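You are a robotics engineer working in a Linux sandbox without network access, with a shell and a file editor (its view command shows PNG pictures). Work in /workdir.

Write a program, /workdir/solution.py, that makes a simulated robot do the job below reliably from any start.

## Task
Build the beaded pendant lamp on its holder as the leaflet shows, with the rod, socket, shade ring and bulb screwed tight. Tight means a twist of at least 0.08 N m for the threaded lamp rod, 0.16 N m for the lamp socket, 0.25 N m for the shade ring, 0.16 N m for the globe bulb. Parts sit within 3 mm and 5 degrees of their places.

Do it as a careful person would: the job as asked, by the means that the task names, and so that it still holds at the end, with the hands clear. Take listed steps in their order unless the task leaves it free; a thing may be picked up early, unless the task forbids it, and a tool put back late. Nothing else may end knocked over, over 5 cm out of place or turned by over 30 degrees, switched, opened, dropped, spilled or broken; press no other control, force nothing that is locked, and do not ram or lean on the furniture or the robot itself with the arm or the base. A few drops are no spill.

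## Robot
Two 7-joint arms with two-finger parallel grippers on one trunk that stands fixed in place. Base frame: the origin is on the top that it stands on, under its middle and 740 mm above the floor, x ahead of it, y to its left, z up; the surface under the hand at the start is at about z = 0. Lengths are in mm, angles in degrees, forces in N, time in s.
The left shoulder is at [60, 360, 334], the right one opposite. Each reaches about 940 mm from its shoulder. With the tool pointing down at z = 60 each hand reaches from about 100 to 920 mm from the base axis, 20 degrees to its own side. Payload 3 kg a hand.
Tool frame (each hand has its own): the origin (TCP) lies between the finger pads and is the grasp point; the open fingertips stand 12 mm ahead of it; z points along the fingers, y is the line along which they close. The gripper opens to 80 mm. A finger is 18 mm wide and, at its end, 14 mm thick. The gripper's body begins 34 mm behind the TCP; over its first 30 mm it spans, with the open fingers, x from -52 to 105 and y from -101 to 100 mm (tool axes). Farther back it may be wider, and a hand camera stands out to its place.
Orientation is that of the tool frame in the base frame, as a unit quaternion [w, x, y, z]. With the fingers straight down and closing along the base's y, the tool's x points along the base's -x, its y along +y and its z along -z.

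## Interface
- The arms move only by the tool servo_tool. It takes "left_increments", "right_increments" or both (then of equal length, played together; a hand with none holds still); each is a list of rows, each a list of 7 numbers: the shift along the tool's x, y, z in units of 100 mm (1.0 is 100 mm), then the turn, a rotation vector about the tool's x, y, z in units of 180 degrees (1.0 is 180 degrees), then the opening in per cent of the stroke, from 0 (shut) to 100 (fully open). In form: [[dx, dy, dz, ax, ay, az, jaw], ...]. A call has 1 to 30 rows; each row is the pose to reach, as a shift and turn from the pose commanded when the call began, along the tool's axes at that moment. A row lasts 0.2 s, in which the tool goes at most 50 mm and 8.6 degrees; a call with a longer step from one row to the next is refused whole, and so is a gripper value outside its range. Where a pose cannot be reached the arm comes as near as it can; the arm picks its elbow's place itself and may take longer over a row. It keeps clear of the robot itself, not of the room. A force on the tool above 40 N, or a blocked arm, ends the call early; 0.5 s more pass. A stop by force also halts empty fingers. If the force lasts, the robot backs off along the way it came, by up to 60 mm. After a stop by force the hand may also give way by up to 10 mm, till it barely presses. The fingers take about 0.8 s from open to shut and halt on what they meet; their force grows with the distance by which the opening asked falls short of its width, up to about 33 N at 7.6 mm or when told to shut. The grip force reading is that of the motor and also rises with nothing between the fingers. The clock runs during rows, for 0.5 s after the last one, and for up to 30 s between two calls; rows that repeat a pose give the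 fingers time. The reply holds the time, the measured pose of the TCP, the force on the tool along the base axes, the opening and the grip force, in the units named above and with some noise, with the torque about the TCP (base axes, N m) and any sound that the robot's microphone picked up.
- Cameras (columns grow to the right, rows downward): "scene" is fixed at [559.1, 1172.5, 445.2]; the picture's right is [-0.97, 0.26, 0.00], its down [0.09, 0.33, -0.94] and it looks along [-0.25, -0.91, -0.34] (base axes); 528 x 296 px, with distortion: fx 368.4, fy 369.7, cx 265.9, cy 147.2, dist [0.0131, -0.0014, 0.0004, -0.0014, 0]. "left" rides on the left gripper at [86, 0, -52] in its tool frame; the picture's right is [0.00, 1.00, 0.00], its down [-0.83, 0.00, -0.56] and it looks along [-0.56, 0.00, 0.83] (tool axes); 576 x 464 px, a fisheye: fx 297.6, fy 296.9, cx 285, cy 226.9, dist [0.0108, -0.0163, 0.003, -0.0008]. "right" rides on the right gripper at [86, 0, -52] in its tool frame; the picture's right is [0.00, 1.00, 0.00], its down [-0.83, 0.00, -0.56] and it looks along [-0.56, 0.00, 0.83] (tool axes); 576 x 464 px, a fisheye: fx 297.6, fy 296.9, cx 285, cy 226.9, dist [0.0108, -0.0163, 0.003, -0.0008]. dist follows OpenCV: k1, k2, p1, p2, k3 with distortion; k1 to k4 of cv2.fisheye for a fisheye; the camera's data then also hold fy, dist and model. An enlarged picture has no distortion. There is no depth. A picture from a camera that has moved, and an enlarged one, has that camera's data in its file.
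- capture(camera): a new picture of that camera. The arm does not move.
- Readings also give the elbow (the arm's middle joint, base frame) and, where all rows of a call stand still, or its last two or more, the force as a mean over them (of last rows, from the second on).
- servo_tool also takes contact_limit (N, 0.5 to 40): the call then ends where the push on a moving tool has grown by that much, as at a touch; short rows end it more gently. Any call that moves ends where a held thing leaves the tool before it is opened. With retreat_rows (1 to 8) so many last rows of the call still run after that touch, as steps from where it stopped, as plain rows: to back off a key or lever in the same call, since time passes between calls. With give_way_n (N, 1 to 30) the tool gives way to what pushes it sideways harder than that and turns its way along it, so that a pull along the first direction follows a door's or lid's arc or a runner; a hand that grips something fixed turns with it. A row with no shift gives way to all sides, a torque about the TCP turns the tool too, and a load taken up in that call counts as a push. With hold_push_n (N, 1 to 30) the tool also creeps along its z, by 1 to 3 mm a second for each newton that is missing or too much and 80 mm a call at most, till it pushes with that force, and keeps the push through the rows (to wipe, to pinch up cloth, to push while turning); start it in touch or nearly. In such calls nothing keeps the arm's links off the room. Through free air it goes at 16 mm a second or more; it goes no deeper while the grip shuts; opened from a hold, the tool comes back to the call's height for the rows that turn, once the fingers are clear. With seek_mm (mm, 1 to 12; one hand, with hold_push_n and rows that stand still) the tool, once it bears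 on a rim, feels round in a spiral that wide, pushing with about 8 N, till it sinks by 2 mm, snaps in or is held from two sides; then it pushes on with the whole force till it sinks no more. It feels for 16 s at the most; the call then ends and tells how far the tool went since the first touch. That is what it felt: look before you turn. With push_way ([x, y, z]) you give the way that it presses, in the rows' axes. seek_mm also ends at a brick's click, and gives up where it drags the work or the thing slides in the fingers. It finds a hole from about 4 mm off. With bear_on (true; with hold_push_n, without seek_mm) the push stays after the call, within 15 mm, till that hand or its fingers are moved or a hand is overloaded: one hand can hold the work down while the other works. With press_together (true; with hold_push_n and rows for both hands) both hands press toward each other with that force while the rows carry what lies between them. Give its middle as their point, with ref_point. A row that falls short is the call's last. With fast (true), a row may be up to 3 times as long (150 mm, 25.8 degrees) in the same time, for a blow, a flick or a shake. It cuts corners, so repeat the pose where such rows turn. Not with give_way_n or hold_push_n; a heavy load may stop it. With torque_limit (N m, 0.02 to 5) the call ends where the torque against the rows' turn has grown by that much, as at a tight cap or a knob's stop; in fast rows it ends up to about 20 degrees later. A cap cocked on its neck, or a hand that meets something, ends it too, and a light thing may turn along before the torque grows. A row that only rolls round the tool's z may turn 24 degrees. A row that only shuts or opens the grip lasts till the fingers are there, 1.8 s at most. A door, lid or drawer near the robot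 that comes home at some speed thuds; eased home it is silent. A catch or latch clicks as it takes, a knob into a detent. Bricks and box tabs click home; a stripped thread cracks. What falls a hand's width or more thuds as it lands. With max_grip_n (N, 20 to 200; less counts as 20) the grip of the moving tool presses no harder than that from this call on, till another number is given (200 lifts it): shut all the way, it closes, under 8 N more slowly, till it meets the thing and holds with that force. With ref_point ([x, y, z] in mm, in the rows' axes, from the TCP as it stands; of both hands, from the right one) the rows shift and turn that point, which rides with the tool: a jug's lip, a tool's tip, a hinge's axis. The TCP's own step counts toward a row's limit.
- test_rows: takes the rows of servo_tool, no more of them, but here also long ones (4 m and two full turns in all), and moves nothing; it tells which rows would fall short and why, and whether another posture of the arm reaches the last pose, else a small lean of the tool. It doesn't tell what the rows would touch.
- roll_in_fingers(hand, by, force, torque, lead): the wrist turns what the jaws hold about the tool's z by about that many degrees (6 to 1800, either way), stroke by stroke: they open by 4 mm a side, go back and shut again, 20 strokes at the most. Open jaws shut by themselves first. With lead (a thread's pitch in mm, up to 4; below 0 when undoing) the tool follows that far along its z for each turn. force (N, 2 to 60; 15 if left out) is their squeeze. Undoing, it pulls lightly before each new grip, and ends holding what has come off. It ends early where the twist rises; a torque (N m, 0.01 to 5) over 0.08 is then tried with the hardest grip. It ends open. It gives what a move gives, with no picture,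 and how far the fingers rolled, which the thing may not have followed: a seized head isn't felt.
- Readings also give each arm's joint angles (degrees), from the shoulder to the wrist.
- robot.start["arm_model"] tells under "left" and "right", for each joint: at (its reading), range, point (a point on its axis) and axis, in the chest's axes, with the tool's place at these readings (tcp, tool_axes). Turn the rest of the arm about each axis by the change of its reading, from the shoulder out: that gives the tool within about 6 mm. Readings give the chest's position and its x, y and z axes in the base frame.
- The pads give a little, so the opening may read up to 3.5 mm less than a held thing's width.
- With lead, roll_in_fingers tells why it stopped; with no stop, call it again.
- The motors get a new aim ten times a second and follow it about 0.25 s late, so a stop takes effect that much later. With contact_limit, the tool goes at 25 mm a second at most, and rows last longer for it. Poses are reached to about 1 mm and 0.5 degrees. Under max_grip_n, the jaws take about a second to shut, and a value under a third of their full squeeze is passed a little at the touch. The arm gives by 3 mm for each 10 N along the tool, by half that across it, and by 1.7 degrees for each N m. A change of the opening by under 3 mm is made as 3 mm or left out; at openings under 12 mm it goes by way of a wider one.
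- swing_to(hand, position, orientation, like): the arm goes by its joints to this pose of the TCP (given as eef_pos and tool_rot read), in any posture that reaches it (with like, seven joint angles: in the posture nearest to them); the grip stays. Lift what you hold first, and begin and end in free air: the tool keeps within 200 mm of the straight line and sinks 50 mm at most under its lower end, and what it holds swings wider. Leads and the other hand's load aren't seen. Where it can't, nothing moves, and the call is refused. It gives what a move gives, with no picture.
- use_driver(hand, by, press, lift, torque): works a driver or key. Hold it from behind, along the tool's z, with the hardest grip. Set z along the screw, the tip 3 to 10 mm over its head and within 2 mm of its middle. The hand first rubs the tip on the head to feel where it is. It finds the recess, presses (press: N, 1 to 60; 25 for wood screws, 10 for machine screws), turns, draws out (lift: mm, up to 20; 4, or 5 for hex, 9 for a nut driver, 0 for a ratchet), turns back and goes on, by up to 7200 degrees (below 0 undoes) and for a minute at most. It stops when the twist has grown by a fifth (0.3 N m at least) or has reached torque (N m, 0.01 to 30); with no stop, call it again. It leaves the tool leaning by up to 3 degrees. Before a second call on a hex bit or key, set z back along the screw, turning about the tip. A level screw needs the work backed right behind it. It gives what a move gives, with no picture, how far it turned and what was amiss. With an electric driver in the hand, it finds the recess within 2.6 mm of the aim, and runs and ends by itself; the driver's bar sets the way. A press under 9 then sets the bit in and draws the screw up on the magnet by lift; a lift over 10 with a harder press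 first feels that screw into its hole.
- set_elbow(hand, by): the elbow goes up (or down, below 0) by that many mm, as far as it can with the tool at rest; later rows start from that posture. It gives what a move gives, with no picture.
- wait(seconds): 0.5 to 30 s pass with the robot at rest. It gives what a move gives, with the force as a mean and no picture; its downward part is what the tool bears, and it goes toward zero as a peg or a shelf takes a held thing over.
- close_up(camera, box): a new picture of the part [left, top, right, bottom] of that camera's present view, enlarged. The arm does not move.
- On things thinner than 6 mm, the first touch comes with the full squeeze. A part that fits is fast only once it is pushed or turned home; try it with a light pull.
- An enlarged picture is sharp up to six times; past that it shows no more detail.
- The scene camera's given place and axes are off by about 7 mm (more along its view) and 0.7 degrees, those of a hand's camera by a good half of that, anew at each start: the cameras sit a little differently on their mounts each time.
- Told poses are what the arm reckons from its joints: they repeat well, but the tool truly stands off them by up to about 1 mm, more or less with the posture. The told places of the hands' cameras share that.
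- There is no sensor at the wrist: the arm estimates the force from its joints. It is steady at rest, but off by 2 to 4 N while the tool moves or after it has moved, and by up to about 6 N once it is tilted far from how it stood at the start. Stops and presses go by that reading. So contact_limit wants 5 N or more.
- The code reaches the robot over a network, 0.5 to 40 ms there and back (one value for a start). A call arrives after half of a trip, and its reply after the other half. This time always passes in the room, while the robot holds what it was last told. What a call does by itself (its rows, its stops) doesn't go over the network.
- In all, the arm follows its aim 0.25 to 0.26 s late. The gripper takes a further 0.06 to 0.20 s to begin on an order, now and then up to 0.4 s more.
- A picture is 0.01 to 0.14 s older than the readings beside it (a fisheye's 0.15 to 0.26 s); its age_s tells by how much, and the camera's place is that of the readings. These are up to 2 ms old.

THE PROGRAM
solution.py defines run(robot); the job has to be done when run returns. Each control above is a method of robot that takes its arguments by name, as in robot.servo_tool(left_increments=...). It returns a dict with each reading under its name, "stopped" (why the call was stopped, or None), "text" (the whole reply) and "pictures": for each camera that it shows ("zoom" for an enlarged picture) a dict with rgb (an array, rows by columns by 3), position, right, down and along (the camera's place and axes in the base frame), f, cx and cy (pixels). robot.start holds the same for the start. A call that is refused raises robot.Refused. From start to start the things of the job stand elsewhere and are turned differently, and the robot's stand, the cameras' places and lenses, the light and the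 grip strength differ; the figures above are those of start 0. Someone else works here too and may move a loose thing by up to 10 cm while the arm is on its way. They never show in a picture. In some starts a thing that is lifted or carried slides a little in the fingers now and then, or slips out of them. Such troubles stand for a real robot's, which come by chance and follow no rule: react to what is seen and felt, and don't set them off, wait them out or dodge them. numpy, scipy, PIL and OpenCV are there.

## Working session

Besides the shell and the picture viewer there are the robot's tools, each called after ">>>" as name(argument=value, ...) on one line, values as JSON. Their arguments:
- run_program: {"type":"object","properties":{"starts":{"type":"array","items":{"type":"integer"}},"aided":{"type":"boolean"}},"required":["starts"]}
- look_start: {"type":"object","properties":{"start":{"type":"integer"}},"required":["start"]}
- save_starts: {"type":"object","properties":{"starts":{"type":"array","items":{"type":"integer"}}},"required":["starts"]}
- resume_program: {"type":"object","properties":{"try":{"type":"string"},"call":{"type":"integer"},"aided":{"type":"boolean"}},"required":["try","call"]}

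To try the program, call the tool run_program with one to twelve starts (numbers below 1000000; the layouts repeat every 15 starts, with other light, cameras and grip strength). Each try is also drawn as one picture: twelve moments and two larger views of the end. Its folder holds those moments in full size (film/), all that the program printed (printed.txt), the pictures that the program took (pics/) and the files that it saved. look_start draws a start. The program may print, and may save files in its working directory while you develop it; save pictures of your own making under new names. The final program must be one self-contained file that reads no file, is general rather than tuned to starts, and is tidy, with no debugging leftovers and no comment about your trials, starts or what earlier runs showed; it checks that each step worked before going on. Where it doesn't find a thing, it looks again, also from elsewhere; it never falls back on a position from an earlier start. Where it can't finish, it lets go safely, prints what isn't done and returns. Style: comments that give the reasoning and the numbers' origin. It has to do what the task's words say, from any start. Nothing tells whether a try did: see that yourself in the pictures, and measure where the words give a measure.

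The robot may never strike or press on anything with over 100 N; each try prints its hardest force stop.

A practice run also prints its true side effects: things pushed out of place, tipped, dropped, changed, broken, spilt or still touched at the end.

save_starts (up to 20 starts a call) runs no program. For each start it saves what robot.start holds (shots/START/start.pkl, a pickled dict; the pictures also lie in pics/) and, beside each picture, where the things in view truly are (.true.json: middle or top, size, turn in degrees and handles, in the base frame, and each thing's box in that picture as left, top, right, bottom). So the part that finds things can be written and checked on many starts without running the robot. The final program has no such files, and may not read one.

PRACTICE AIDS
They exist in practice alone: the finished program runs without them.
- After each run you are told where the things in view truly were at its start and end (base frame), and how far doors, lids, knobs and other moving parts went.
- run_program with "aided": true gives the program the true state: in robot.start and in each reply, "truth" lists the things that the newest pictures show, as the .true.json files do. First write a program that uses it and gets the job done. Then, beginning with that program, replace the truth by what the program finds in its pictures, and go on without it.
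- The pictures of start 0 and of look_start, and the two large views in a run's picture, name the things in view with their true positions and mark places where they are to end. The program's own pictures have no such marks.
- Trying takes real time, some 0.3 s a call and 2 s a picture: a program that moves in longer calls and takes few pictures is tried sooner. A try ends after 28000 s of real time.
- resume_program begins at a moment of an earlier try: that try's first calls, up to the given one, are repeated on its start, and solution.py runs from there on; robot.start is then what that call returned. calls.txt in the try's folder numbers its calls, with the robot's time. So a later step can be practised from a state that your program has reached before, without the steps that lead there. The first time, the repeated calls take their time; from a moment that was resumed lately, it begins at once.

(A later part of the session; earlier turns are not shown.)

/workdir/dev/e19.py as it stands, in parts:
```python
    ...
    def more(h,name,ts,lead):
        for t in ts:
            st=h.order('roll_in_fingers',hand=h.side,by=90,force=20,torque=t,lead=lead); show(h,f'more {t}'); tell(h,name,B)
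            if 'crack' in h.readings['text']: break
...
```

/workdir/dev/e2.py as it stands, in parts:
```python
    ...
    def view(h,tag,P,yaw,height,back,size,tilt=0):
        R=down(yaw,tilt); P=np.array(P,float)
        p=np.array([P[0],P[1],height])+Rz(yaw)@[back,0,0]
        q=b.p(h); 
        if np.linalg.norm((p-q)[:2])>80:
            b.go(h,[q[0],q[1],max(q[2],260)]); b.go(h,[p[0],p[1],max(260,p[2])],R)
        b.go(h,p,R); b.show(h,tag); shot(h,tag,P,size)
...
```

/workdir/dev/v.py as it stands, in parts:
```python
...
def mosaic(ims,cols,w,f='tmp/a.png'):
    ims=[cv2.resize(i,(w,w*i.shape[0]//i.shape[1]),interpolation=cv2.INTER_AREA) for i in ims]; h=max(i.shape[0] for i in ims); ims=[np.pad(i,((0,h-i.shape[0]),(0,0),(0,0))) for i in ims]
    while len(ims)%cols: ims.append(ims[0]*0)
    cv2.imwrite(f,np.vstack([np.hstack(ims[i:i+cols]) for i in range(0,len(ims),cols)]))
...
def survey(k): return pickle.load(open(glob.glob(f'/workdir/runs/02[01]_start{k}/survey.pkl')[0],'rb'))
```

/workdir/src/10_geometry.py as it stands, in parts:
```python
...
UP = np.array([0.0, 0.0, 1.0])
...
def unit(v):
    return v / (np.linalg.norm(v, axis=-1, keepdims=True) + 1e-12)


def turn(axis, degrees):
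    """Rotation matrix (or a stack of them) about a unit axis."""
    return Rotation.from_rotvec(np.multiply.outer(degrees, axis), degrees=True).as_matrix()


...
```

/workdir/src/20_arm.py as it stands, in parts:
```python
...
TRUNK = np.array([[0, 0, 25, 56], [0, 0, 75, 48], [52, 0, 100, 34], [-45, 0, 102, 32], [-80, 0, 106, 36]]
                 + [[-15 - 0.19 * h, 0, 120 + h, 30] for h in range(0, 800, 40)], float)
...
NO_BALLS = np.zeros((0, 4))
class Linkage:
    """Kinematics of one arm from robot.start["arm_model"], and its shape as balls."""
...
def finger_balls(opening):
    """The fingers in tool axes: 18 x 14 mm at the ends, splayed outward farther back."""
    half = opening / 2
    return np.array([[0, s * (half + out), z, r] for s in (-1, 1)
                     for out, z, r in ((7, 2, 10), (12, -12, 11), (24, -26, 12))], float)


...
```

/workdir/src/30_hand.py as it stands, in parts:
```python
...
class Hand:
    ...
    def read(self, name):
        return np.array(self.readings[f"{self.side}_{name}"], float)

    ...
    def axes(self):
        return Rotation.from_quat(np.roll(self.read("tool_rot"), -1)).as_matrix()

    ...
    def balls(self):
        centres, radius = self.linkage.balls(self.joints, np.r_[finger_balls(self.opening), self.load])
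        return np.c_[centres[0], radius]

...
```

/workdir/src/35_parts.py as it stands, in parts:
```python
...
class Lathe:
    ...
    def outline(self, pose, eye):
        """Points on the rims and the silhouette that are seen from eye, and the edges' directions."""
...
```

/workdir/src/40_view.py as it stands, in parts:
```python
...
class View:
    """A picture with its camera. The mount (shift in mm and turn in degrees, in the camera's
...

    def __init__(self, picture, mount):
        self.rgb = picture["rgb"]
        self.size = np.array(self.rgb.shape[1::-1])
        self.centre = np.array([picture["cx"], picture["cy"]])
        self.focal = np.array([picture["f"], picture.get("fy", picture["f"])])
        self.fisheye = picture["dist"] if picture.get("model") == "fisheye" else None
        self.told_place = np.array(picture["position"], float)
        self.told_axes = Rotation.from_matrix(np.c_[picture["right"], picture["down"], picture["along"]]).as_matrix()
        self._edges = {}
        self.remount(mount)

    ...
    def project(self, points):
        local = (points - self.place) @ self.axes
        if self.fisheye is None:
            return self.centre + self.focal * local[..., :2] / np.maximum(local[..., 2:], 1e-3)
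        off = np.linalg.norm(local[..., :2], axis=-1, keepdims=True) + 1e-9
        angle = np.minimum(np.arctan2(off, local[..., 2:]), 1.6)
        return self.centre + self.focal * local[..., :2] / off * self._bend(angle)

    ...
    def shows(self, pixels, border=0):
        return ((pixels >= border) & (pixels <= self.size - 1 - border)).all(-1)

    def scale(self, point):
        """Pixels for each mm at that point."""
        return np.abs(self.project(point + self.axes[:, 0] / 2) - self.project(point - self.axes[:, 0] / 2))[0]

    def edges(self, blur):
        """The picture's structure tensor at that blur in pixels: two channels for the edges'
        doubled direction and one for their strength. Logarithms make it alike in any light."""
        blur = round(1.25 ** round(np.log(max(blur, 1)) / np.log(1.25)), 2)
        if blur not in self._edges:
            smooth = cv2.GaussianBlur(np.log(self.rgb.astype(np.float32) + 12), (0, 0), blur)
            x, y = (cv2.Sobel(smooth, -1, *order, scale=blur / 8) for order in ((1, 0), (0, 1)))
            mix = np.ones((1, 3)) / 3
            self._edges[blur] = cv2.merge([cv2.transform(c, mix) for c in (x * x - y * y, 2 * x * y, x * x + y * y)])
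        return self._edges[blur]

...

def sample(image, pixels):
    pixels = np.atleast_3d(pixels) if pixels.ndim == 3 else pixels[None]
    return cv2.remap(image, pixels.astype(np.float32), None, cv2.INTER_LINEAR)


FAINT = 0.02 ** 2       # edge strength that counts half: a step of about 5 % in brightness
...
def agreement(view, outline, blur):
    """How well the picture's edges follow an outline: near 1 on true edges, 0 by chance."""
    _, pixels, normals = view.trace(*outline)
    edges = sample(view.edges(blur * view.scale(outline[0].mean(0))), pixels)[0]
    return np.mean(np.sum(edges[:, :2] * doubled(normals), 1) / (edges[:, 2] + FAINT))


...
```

View /workdir/tmp/a.png

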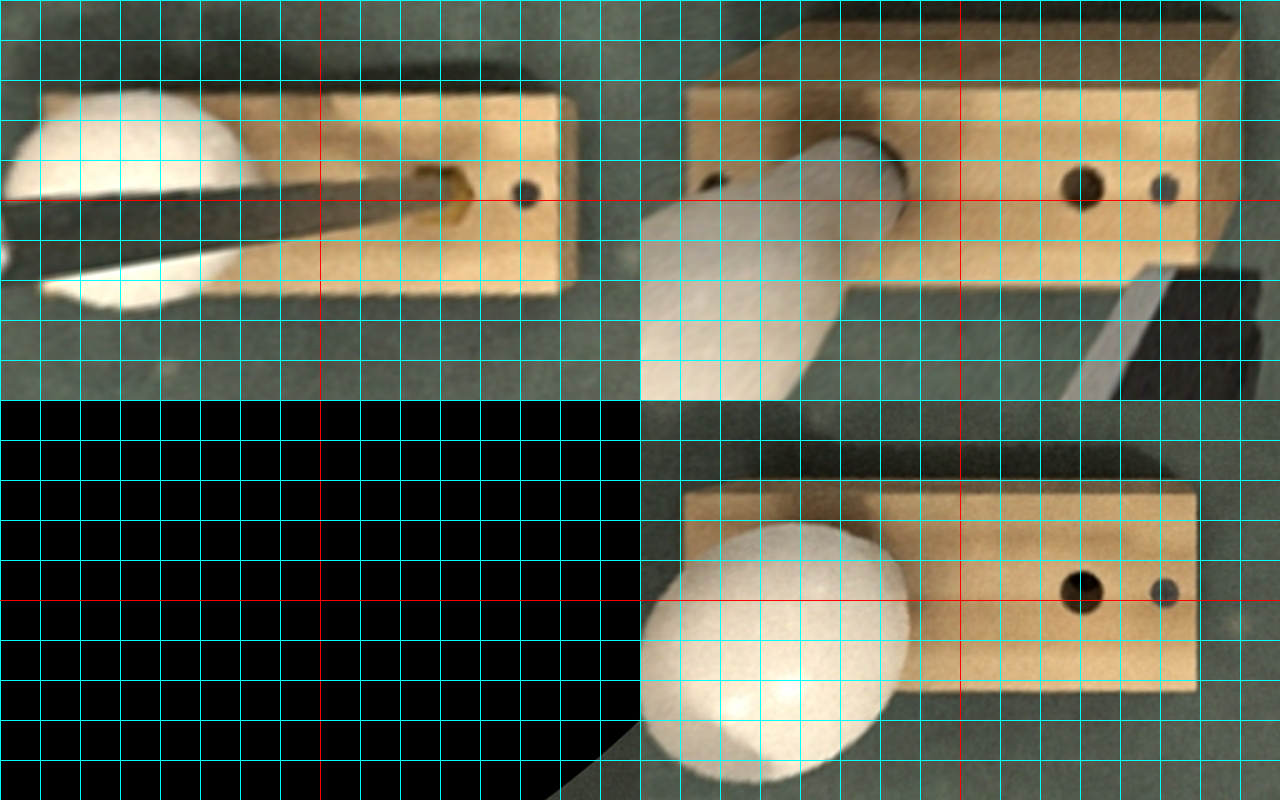

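```bash
cd /workdir; python - <<'E'
s=open('src/40_view.py').read()
s=s.replace('''    def __init__(self, picture, mount):
        self.rgb = picture["rgb"]''','''    def __init__(self, picture, mount, robot_balls=NO_BALLS):
        self.rgb, self.robot_balls = picture["rgb"], robot_balls''')
s=s.replace('''    def edges(self, blur):''','''    def unhidden(self, points):
        """Whether points lie in the picture, and not behind the robot."""
        if self._free is None:
            rays = self.rays(np.dstack(np.meshgrid(*(np.arange(2.0, n, 4) for n in self.size))))
            towards = self.robot_balls[:, :3] - self.place
            grazing = (towards ** 2).sum(1) - self.robot_balls[:, 3] ** 2
            self._free = (rays @ towards[grazing > 0].T < np.sqrt(grazing[grazing > 0])).all(2)
            self._free &= rays @ self.axes[:, 2] > 0.45         # the fisheye's corners are black
        pixels = self.project(points)
        cells = np.clip(pixels // 4, 0, np.array(self._free.shape[::-1]) - 1).astype(int)
        return self.shows(pixels, 2) & self._free[cells[..., 1], cells[..., 0]]

    def colours(self):
        """Logarithms of red over green, of blue over green and of the brightness."""
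        red, green, blue = cv2.split(np.log(cv2.GaussianBlur(self.rgb.astype(np.float32), (0, 0), 1.2) + 8))
        return np.dstack([red - green, blue - green, (red + green + blue) / 3])

    def edges(self, blur):''')
s=s.replace("        self._edges = {}\n","        self._edges, self._free = {}, None\n")
s=s.replace('''def sample(image, pixels):
    pixels = np.atleast_3d(pixels) if pixels.ndim == 3 else pixels[None]
    return cv2.remap(image, pixels.astype(np.float32), None, cv2.INTER_LINEAR)
''','''def sample(image, pixels):
    """An image's values at a row or a grid of pixels."""
    values = cv2.remap(image, np.float32(pixels if pixels.ndim == 3 else pixels[None]), None, cv2.INTER_LINEAR)
    return values if pixels.ndim == 3 else values[0]
''')
s=s.replace("scale(outline[0].mean(0))), pixels)[0]","scale(outline[0].mean(0))), pixels)")
open('src/40_view.py','w').write(s)
E
cat > src/46_fixtures.py <<'E'


# ---------------------------------------------------------------- finding the fixed things

CELL = 5.0
PLAN = np.dstack(np.meshgrid(np.arange(-350, 1000, CELL), np.arange(-900, 900, CELL), [0.0], indexing="ij")).reshape(270, 360, 3) if 0 else np.stack(np.meshgrid(np.arange(-350, 1000, CELL), np.arange(-900, 900, CELL), 0.0, indexing="ij"), -1)[:, :, 0]


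def ramp(values, low, high):
    return np.clip((values - low) / (high - low), 0, 1)


def top_colour(view):
    """The colour of the bare top, which the robot's feet stand on."""
    near = PLAN[(np.abs(PLAN[..., 0] - 150) < 80) & (np.abs(PLAN[..., 1]) < 300)]
    near = near[view.unhidden(near)]
    return np.median(sample(view.colours(), view.project(near)), 0)


def materials(view, top):
    """For each pixel, how much it looks like the bare top, like wood and like paper.
    Shadows shift the top's colour by up to 0.08 and darken it by 0.5; things differ by more."""
    change = view.colours() - top
    bare = 1 - ramp(np.linalg.norm(change / [0.09, 0.09, 0.7], axis=2), 0.8, 1.2)
    wood = ramp(change[..., 0] - change[..., 1], 0.28, 0.42)
    paper = (1 - bare) * (1 - wood) * ramp(change[..., 2], 0.1, 0.45)
    return np.float32(np.dstack([bare, wood, paper]))


def patch(xs, ys, z, weights):
    """Marks on a level grid: x, y, z and shares of the weights for (bare, wood, paper)."""
    return [(x, y, z, *np.array(weights) / (len(xs) * len(ys))) for x in xs for y in ys]


def wooden(half_x, half_y, z):
    """Marks for a wooden thing: wood just inside its outline and the bare top outside."""
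    marks = []
    for out, weights in ((-7, (0, 1 / 8, 0)), (12, (1 / 8, 0, 0))):
        xs, ys = np.linspace(-1, 1, 7) * (half_x + out), np.linspace(-1, 1, 7) * (half_y + out)
        marks += patch(xs, ys[[0, -1]], z, 2 * np.array(weights)) + patch(xs[[0, -1]], ys, z, 2 * np.array(weights))
    return marks


LEAN = 27.0     # the leaflet is a sheet of 420 x 297 mm that leans back; its origin is its foot edge
LEAFLET_MARKS = (patch([8], np.linspace(-195, 195, 11), 15, (0, 0, 0.25))
                 + patch([-8], np.linspace(-195, 195, 11), 0, (0.25, 0, 0))
                 + [mark for z in (40, 120, 200, 250) for x in [z * np.tan(np.radians(LEAN))]
                    for mark in patch([x], [-200, -100, 0, 100, 200], z, (0, 0, 0.125)) + patch([x], [-222, 222], z, (0, 0, -0.1))])


def best_place(looks, marks, yaws):
    """Where on the top, and how turned, a thing's marks fit best: (score, place, yaw).
    looks holds views with their materials; what no view shows counts for nothing."""
    marks = np.array(marks)
    levels = {}
    for z in set(marks[:, 2]):
        seen = [view.unhidden(PLAN + z * UP)[..., None] for view, _ in looks]
        total = sum(sample(image, view.project(PLAN + z * UP)) * ok for (view, image), ok in zip(looks, seen))
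        levels[z] = np.pad(np.float32(total / np.maximum(sum(seen), 1)), ((60, 60), (60, 60), (0, 0)))
    layers = [levels[mark[2]] @ np.float32(mark[3:]) for mark in marks]
    best = (-np.inf, None, None)
    for yaw in yaws:
        cells = np.round(marks[:, :3] @ turn(UP, yaw).T / CELL).astype(int) + 60
        score = sum(layer[x:x + PLAN.shape[0], y:y + PLAN.shape[1]] for layer, (x, y, _) in zip(layers, cells))
        if score.max() > best[0]:
            best = (score.max(), PLAN.reshape(-1, 3)[score.argmax()], yaw)
    return best
E
python - <<'E'
s=open('/workdir/src/46_fixtures.py').read()
import re
s=re.sub(r'PLAN = .* if 0 else ','PLAN = ',s)
open('/workdir/src/46_fixtures.py','w').write(s)
E
cat >> dev/v.py <<'E'
_S={}
def robot_balls(k,st):
    if k not in _S: S=pickle.load(open(f'/workdir/shots/{k%15}/start.pkl','rb')); _S[k]=[Linkage(S,s) for s in('left','right')]
    out=[TRUNK]
    for a,s in zip(_S[k],('left','right')):
        c,r=a.balls(np.array(st[s+'_joint angles']),finger_balls(st[s+'_gripper_width'])); out.append(np.c_[c[0],r])
    return np.concatenate(out)
E
cat > dev/t6.py <<'E'
exec(open('dev/v.py').read())
ims=[]
for k in range(15):
    D=survey(k)[:int(sys.argv[1])]; top={}; looks=[]; t0=time.time()
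    for d in D:
        v=View(d['full'],np.zeros(6),robot_balls(k,d['st'])); 
        if d['side'] not in top: top[d['side']]=top_colour(v)
        looks.append((v,materials(v,top[d['side']])))
        if k in(0,7): ims.append(np.uint8(255*looks[-1][1]*cv2.resize(np.float32(v._free),tuple(v.size))[...,None])) if v._free is not None else 0
    T={t['name']:t for d in D for t in d['truth']}; lf=T['leaflet']; foot=np.array(lf['centre'])+turn(UP,lf['yaw']+90)@[-96.5,0,0]
    a=best_place(looks,wooden(80,80,18),np.arange(0,90,2)); b=best_place(looks,wooden(65,25,26),np.arange(0,180,3)); c=best_place(looks,LEAFLET_MARKS,np.arange(-180,180,2))
    ro,bu=(np.array(T[n]['centre']) for n in('threaded lamp rod','globe bulb'))
    print(k,'holder %.2f'%a[0],a[1][:2],a[2],'block %.2f'%b[0],(b[1]-bu-24*unit((ro-bu)*[1,1,0]))[:2],b[2],'leaf %.2f'%c[0],(c[1]-foot)[:2],c[2]-lf['yaw']-90,round(time.time()-t0,1))
mosaic(ims,4,450)
E
python dev/t6.py 2
```

```text
0 holder 0.80 [200. 245.] 44 block 0.71 [213.03 320.03] 51 leaf 0.70 [241.03 123.58] -62.0 0.8
1 holder 0.96 [265.  15.] 88 block 0.73 [-75. 353.] 87 leaf 0.81 [-10.51  -7.32] -1.0 0.7
2 holder 0.84 [270.  20.] 88 block 0.77 [-75. 363.] 93 leaf 0.77 [  2.49 -11.32] 1.0 0.7
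3 holder 0.82 [195. 235.] 46 block 0.70 [183.03 295.03] 51 leaf 0.59 [242.03 117.58] -58.0 0.7
4 holder 0.94 [270.  10.] 2 block 0.74 [-75. 348.] 87 leaf 0.81 [-3.44 -6.43] 0.0 0.7
5 holder 0.91 [265.  15.] 88 block 0.74 [-80. 373.] 87 leaf 0.77 [-4.97 -4.24] 0.0 0.8
6 holder 0.90 [270.  15.] 88 block 0.74 [-75. 363.] 93 leaf 0.82 [ 5.13 -4.59] 1.0 0.8
7 holder 0.95 [270.  20.] 2 block 0.76 [-185.  383.] 87 leaf 0.80 [-2.51  4.68] -1.0 0.8
8 holder 0.92 [265.  10.] 2 block 0.78 [-185.  343.] 93 leaf 0.85 [-6.56 -9.37] 0.0 0.8
9 holder 0.96 [270.  15.] 88 block 0.75 [-80. 353.] 93 leaf 0.84 [-8.63 -8.05] 1.0 0.8
10 holder 0.97 [265.  10.] 88 block 0.87 [-10.  -2.] 87 leaf 0.83 [ -8.51 -12.32] 1.0 0.8
11 holder 0.86 [270. -90.] 2 block 0.79 [-75. 363.] 93 leaf 0.81 [-3.56 -3.37] 0.0 0.8
12 holder 0.82 [265.  15.] 2 block 0.73 [-80. 363.] 93 leaf 0.75 [-5.74 -5.73] 2.0 0.8
13 holder 0.87 [265.  10.] 2 block 0.73 [-5. -2.] 87 leaf 0.80 [-2.63 -4.05] -1.0 0.8
14 holder 0.93 [265.  10.] 2 block 0.77 [-5. -2.] 87 leaf 0.80 [-5.87 -5.41] -1.0 0.8
```

View /workdir/tmp/a.png

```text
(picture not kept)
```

```bash
cd /workdir; python - <<'E'
s=open('src/40_view.py').read()
s=s.replace("grazing = (towards ** 2).sum(1) - self.robot_balls[:, 3] ** 2","grazing = (towards ** 2).sum(1) - (1.3 * self.robot_balls[:, 3]) ** 2      # balls miss the corners")
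open('src/40_view.py','w').write(s)
s=open('src/46_fixtures.py').read()
s=s.replace("((-7, (0, 1 / 8, 0)), (12, (1 / 8, 0, 0)))","((-7, (0, 1 / 8, 0)), (14, (1 / 8, -1 / 4, 0)))")
open('src/46_fixtures.py','w').write(s)
E
python dev/t6.py 2; python dev/t6.py 4
```

```text
0 holder 0.76 [200. 245.] 44 block 0.61 [383.03 555.03] 27 leaf 0.72 [241.03 123.58] -62.0 0.7
1 holder 0.98 [265.  15.] 88 block 0.63 [-5. -7.] 87 leaf 0.80 [ -5.51 -12.32] 1.0 0.7
2 holder 0.84 [270.  15.] 88 block 0.59 [-80. 523.] 18 leaf 0.80 [  2.49 -11.32] 1.0 0.7
3 holder 0.71 [195. 235.] 44 block 0.56 [ 3.03 -9.97] 42 leaf 0.65 [242.03 117.58] -58.0 0.7
4 holder 0.89 [265.  10.] 2 block 0.63 [ 0. -2.] 93 leaf 0.81 [-3.44 -6.43] 0.0 0.7
5 holder 0.88 [265.  15.] 88 block 0.59 [-5. -7.] 87 leaf 0.77 [-4.97 -9.24] 0.0 0.7
6 holder 0.89 [270.  15.] 88 block 0.64 [ 0. -7.] 93 leaf 0.82 [ 5.13 -4.59] 1.0 0.7
7 holder 0.96 [270.  20.] 2 block 0.68 [ 0. -2.] 87 leaf 0.79 [ -2.51 -10.32] 1.0 0.7
8 holder 0.91 [265.  10.] 2 block 0.69 [-175.  528.] 153 leaf 0.84 [ -6.56 -14.37] 2.0 0.7
9 holder 0.93 [265.  15.] 2 block 0.60 [-90. 568.] 174 leaf 0.82 [-3.63 -8.05] 3.0 0.7
10 holder 0.97 [265.  10.] 88 block 0.82 [-10.  -2.] 87 leaf 0.79 [ -8.51 -12.32] 1.0 0.7
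11 holder 0.88 [270. -85.] 2 block 0.71 [-5. -7.] 87 leaf 0.79 [-3.56 -3.37] 0.0 0.7
12 holder 0.86 [265.  15.] 2 block 0.62 [-5. -2.] 87 leaf 0.78 [-5.74 -5.73] 2.0 0.7
13 holder 0.82 [265.  15.] 2 block 0.74 [-5. -2.] 87 leaf 0.78 [-2.63 -4.05] -1.0 0.7
14 holder 0.91 [265.  15.] 88 block 0.74 [-5. -2.] 87 leaf 0.81 [-5.87 -5.41] 1.0 0.7
0 holder 0.79 [195. 240.] 48 block 0.60 [273.03 545.03] 165 leaf 0.72 [-13.97  -1.42] 0.0 1.1
1 holder 0.98 [265.  15.] 88 block 0.67 [-5. -7.] 87 leaf 0.85 [ -5.51 -12.32] 1.0 1.1
2 holder 0.86 [270.  15.] 88 block 0.58 [-80. 508.] 177 leaf 0.82 [  2.49 -11.32] 1.0 1.0
3 holder 0.77 [195. 235.] 44 block 0.61 [-1.97 -9.97] 42 leaf 0.68 [-7.97 -2.42] 0.0 1.0
4 holder 0.88 [265.  15.] 0 block 0.62 [ 0. -2.] 93 leaf 0.81 [-3.44 -6.43] 0.0 1.0
5 holder 0.89 [265.  15.] 88 block 0.60 [-5. -7.] 87 leaf 0.78 [-4.97 -9.24] 0.0 1.0
6 holder 0.91 [270.  15.] 88 block 0.63 [-5. -7.] 87 leaf 0.84 [0.13 0.41] -1.0 1.0
7 holder 0.92 [270.  20.] 2 block 0.71 [ 0. -2.] 90 leaf 0.79 [ -2.51 -15.32] 1.0 1.0
8 holder 0.92 [265.  10.] 2 block 0.69 [-10.  -2.] 87 leaf 0.87 [ -6.56 -14.37] 2.0 1.0
9 holder 0.93 [265.  15.] 2 block 0.59 [-230.  488.] 21 leaf 0.87 [-3.63 -8.05] 3.0 1.1
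10 holder 0.97 [260.  15.] 88 block 0.79 [-10.  -2.] 87 leaf 0.82 [ -8.51 -12.32] 1.0 1.0
11 holder 0.91 [270. -85.] 88 block 0.68 [-5. -2.] 87 leaf 0.83 [-8.56 -3.37] 0.0 1.1
12 holder 0.88 [265.  15.] 2 block 0.66 [-10.  -2.] 87 leaf 0.80 [-5.74 -5.73] 2.0 1.1
13 holder 0.83 [265.  15.] 2 block 0.75 [-5. -2.] 87 leaf 0.78 [-2.63 -4.05] -1.0 1.1
14 holder 0.93 [265.  15.] 88 block 0.75 [-5. -2.] 87 leaf 0.82 [-5.87 -5.41] 1.0 1.0
```

```bash
cd /workdir && ls -la . src dev tmp && wc -l src/*.py
```

```text
.:
total 80
drwxr-xr-x  9 agent agent  4096 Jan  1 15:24 .
drwxr-xr-x 22 root  root   4096 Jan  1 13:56 ..
drwxr-xr-x  2 agent agent  4096 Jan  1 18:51 dev
drwxr-xr-x  2 agent agent  4096 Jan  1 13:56 pics
drwxr-xr-x 43 agent agent  4096 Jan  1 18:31 runs
drwxr-xr-x 17 agent agent  4096 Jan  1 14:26 shots
-rw-r--r--  1 agent agent 35684 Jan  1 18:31 solution.py
drwxr-xr-x  2 agent agent  4096 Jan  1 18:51 src
drwxr-xr-x  3 agent agent  4096 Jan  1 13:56 start0
drwxr-xr-x  2 agent agent  4096 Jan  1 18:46 tmp

dev:
total 212
drwxr-xr-x 2 agent agent 4096 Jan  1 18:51 .
drwxr-xr-x 9 agent agent 4096 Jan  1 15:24 ..
-rw-r--r-- 1 agent agent 2865 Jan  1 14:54 base.py
-rw-r--r-- 1 agent agent 1051 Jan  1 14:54 e1.py
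-rw-r--r-- 1 agent agent 1603 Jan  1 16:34 e10.py
-rw-r--r-- 1 agent agent 2839 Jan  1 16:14 e11.py
-rw-r--r-- 1 agent agent  474 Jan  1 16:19 e12.py
-rw-r--r-- 1 agent agent 1893 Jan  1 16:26 e13.py
-rw-r--r-- 1 agent agent 4934 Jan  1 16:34 e14.py
-rw-r--r-- 1 agent agent 4275 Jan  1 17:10 e15.py
-rw-r--r-- 1 agent agent 1645 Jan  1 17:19 e16.py
-rw-r--r-- 1 agent agent 1683 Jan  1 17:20 e17.py
-rw-r--r-- 1 agent agent 3756 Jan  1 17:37 e18.py
-rw-r--r-- 1 agent agent 4622 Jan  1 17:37 e19.py
-rw-r--r-- 1 agent agent 2338 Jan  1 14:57 e2.py
-rw-r--r-- 1 agent agent 6467 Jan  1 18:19 e20.py
-rw-r--r-- 1 agent agent 1364 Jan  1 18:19 e21.py
-rw-r--r-- 1 agent agent 6079 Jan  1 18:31 e22.py
-rw-r--r-- 1 agent agent 1430 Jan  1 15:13 e3.py
-rw-r--r-- 1 agent agent 3445 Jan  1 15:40 e4.py
-rw-r--r-- 1 agent agent 1212 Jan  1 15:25 e5.py
-rw-r--r-- 1 agent agent 2795 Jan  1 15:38 e6.py
-rw-r--r-- 1 agent agent 1548 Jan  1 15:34 e7.py
-rw-r--r-- 1 agent agent  946 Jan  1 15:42 e8.py
-rw-r--r-- 1 agent agent 2202 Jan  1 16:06 e9.py
-rw-r--r-- 1 agent agent 3181 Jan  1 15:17 kin.py
-rw-r--r-- 1 agent agent  570 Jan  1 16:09 lay.py
-rw-r--r-- 1 agent agent  794 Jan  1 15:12 m1.py
-rw-r--r-- 1 agent agent  795 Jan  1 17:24 m10.py
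-rw-r--r-- 1 agent agent 1310 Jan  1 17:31 m11.py
-rw-r--r-- 1 agent agent 1044 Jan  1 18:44 m12.py
-rw-r--r-- 1 agent agent 2403 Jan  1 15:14 m2.py
-rw-r--r-- 1 agent agent 1779 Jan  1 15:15 m3.py
-rw-r--r-- 1 agent agent 1209 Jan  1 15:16 m4.py
-rw-r--r-- 1 agent agent 1391 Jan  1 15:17 m5.py
-rw-r--r-- 1 agent agent 1252 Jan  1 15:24 m6.py
-rw-r--r-- 1 agent agent  767 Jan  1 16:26 m7.py
-rw-r--r-- 1 agent agent  885 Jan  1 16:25 m8.py
-rw-r--r-- 1 agent agent  539 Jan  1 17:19 m9.py
-rw-r--r-- 1 agent agent  645 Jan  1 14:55 mos.py
-rw-r--r-- 1 agent agent 1620 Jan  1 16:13 p1.py
-rw-r--r-- 1 agent agent 1155 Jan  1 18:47 t1.py
-rw-r--r-- 1 agent agent  868 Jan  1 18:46 t2.py
-rw-r--r-- 1 agent agent 3565 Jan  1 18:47 t3.py
-rw-r--r-- 1 agent agent 1200 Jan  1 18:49 t4.py
-rw-r--r-- 1 agent agent  761 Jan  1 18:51 t5.py
-rw-r--r-- 1 agent agent 1053 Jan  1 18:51 t6.py
-rw-r--r-- 1 agent agent 1663 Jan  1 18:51 v.py

src:
total 64
drwxr-xr-x 2 agent agent  4096 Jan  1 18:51 .
drwxr-xr-x 9 agent agent  4096 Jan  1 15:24 ..
-rw-r--r-- 1 agent agent  2410 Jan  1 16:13 10_geometry.py
-rw-r--r-- 1 agent agent 14525 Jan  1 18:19 20_arm.py
-rw-r--r-- 1 agent agent  7190 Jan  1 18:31 30_hand.py
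-rw-r--r-- 1 agent agent  5782 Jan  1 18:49 35_parts.py
-rw-r--r-- 1 agent agent  9935 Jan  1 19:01 40_view.py
-rw-r--r-- 1 agent agent  2128 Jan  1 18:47 45_holder.py
-rw-r--r-- 1 agent agent  3266 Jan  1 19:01 46_fixtures.py

tmp:
total 157804
drwxr-xr-x 2 agent agent      4096 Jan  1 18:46 .
drwxr-xr-x 9 agent agent      4096 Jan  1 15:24 ..
-rw-r--r-- 1 agent agent    220608 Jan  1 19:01 a.png
-rw-r--r-- 1 agent agent   1627003 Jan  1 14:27 b.png
-rw-r--r-- 1 agent agent   1294456 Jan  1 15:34 c.png
-rw-r--r-- 1 agent agent 142313237 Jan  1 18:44 data28.pkl
-rw-r--r-- 1 agent agent    424285 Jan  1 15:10 g00_bush.png
-rw-r--r-- 1 agent agent    440966 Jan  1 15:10 g01_bush.png
-rw-r--r-- 1 agent agent    443747 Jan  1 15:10 g02_bush.png
-rw-r--r-- 1 agent agent    431759 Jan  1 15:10 g03_bush.png
-rw-r--r-- 1 agent agent    431257 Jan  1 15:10 g04_bush.png
-rw-r--r-- 1 agent agent    433400 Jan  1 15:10 g05_bush.png
-rw-r--r-- 1 agent agent    441754 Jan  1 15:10 g06_bush.png
-rw-r--r-- 1 agent agent    434261 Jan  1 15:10 g07_cup.png
-rw-r--r-- 1 agent agent    425866 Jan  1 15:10 g08_cup.png
-rw-r--r-- 1 agent agent    429046 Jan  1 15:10 g09_socket.png
-rw-r--r-- 1 agent agent    429868 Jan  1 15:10 g10_socket.png
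-rw-r--r-- 1 agent agent    441409 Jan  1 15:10 g11_ring.png
-rw-r--r-- 1 agent agent    455311 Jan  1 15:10 g12_shade.png
-rw-r--r-- 1 agent agent    443899 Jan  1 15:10 g13_rodtop.png
-rw-r--r-- 1 agent agent    424592 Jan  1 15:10 g14_rodfoot.png
-rw-r--r-- 1 agent agent    424574 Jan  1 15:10 g15_bulb.png
-rw-r--r-- 1 agent agent    346486 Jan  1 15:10 g16_bush.png
-rw-r--r-- 1 agent agent    371061 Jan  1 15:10 g17_bush.png
-rw-r--r-- 1 agent agent    372805 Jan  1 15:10 g18_bush.png
-rw-r--r-- 1 agent agent    358977 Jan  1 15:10 g19_bush.png
-rw-r--r-- 1 agent agent    360829 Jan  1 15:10 g20_bush.png
-rw-r--r-- 1 agent agent    369175 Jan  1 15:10 g21_bush.png
-rw-r--r-- 1 agent agent    368166 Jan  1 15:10 g22_bush.png
-rw-r--r-- 1 agent agent    342190 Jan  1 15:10 g23_collar.png
-rw-r--r-- 1 agent agent    323973 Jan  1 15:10 g24_collar.png
-rw-r--r-- 1 agent agent    343486 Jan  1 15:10 g25_large.png
-rw-r--r-- 1 agent agent    357207 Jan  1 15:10 g26_large.png
-rw-r--r-- 1 agent agent    339276 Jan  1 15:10 g27_small.png
-rw-r--r-- 1 agent agent    364900 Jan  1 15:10 g28_canopy.png
-rw-r--r-- 1 agent agent    356431 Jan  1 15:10 g29_canopy.png
-rw-r--r-- 1 agent agent    351646 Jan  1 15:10 g30_canopy.png
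-rw-r--r-- 1 agent agent       224 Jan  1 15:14 he13.npy
-rw-r--r-- 1 agent agent       224 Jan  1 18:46 mount28.npy
-rw-r--r-- 1 agent agent   3761325 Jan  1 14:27 scenes.png
   76 src/10_geometry.py
  256 src/20_arm.py
  147 src/30_hand.py
   95 src/35_parts.py
  191 src/40_view.py
   45 src/45_holder.py
   67 src/46_fixtures.py
  877 total
```

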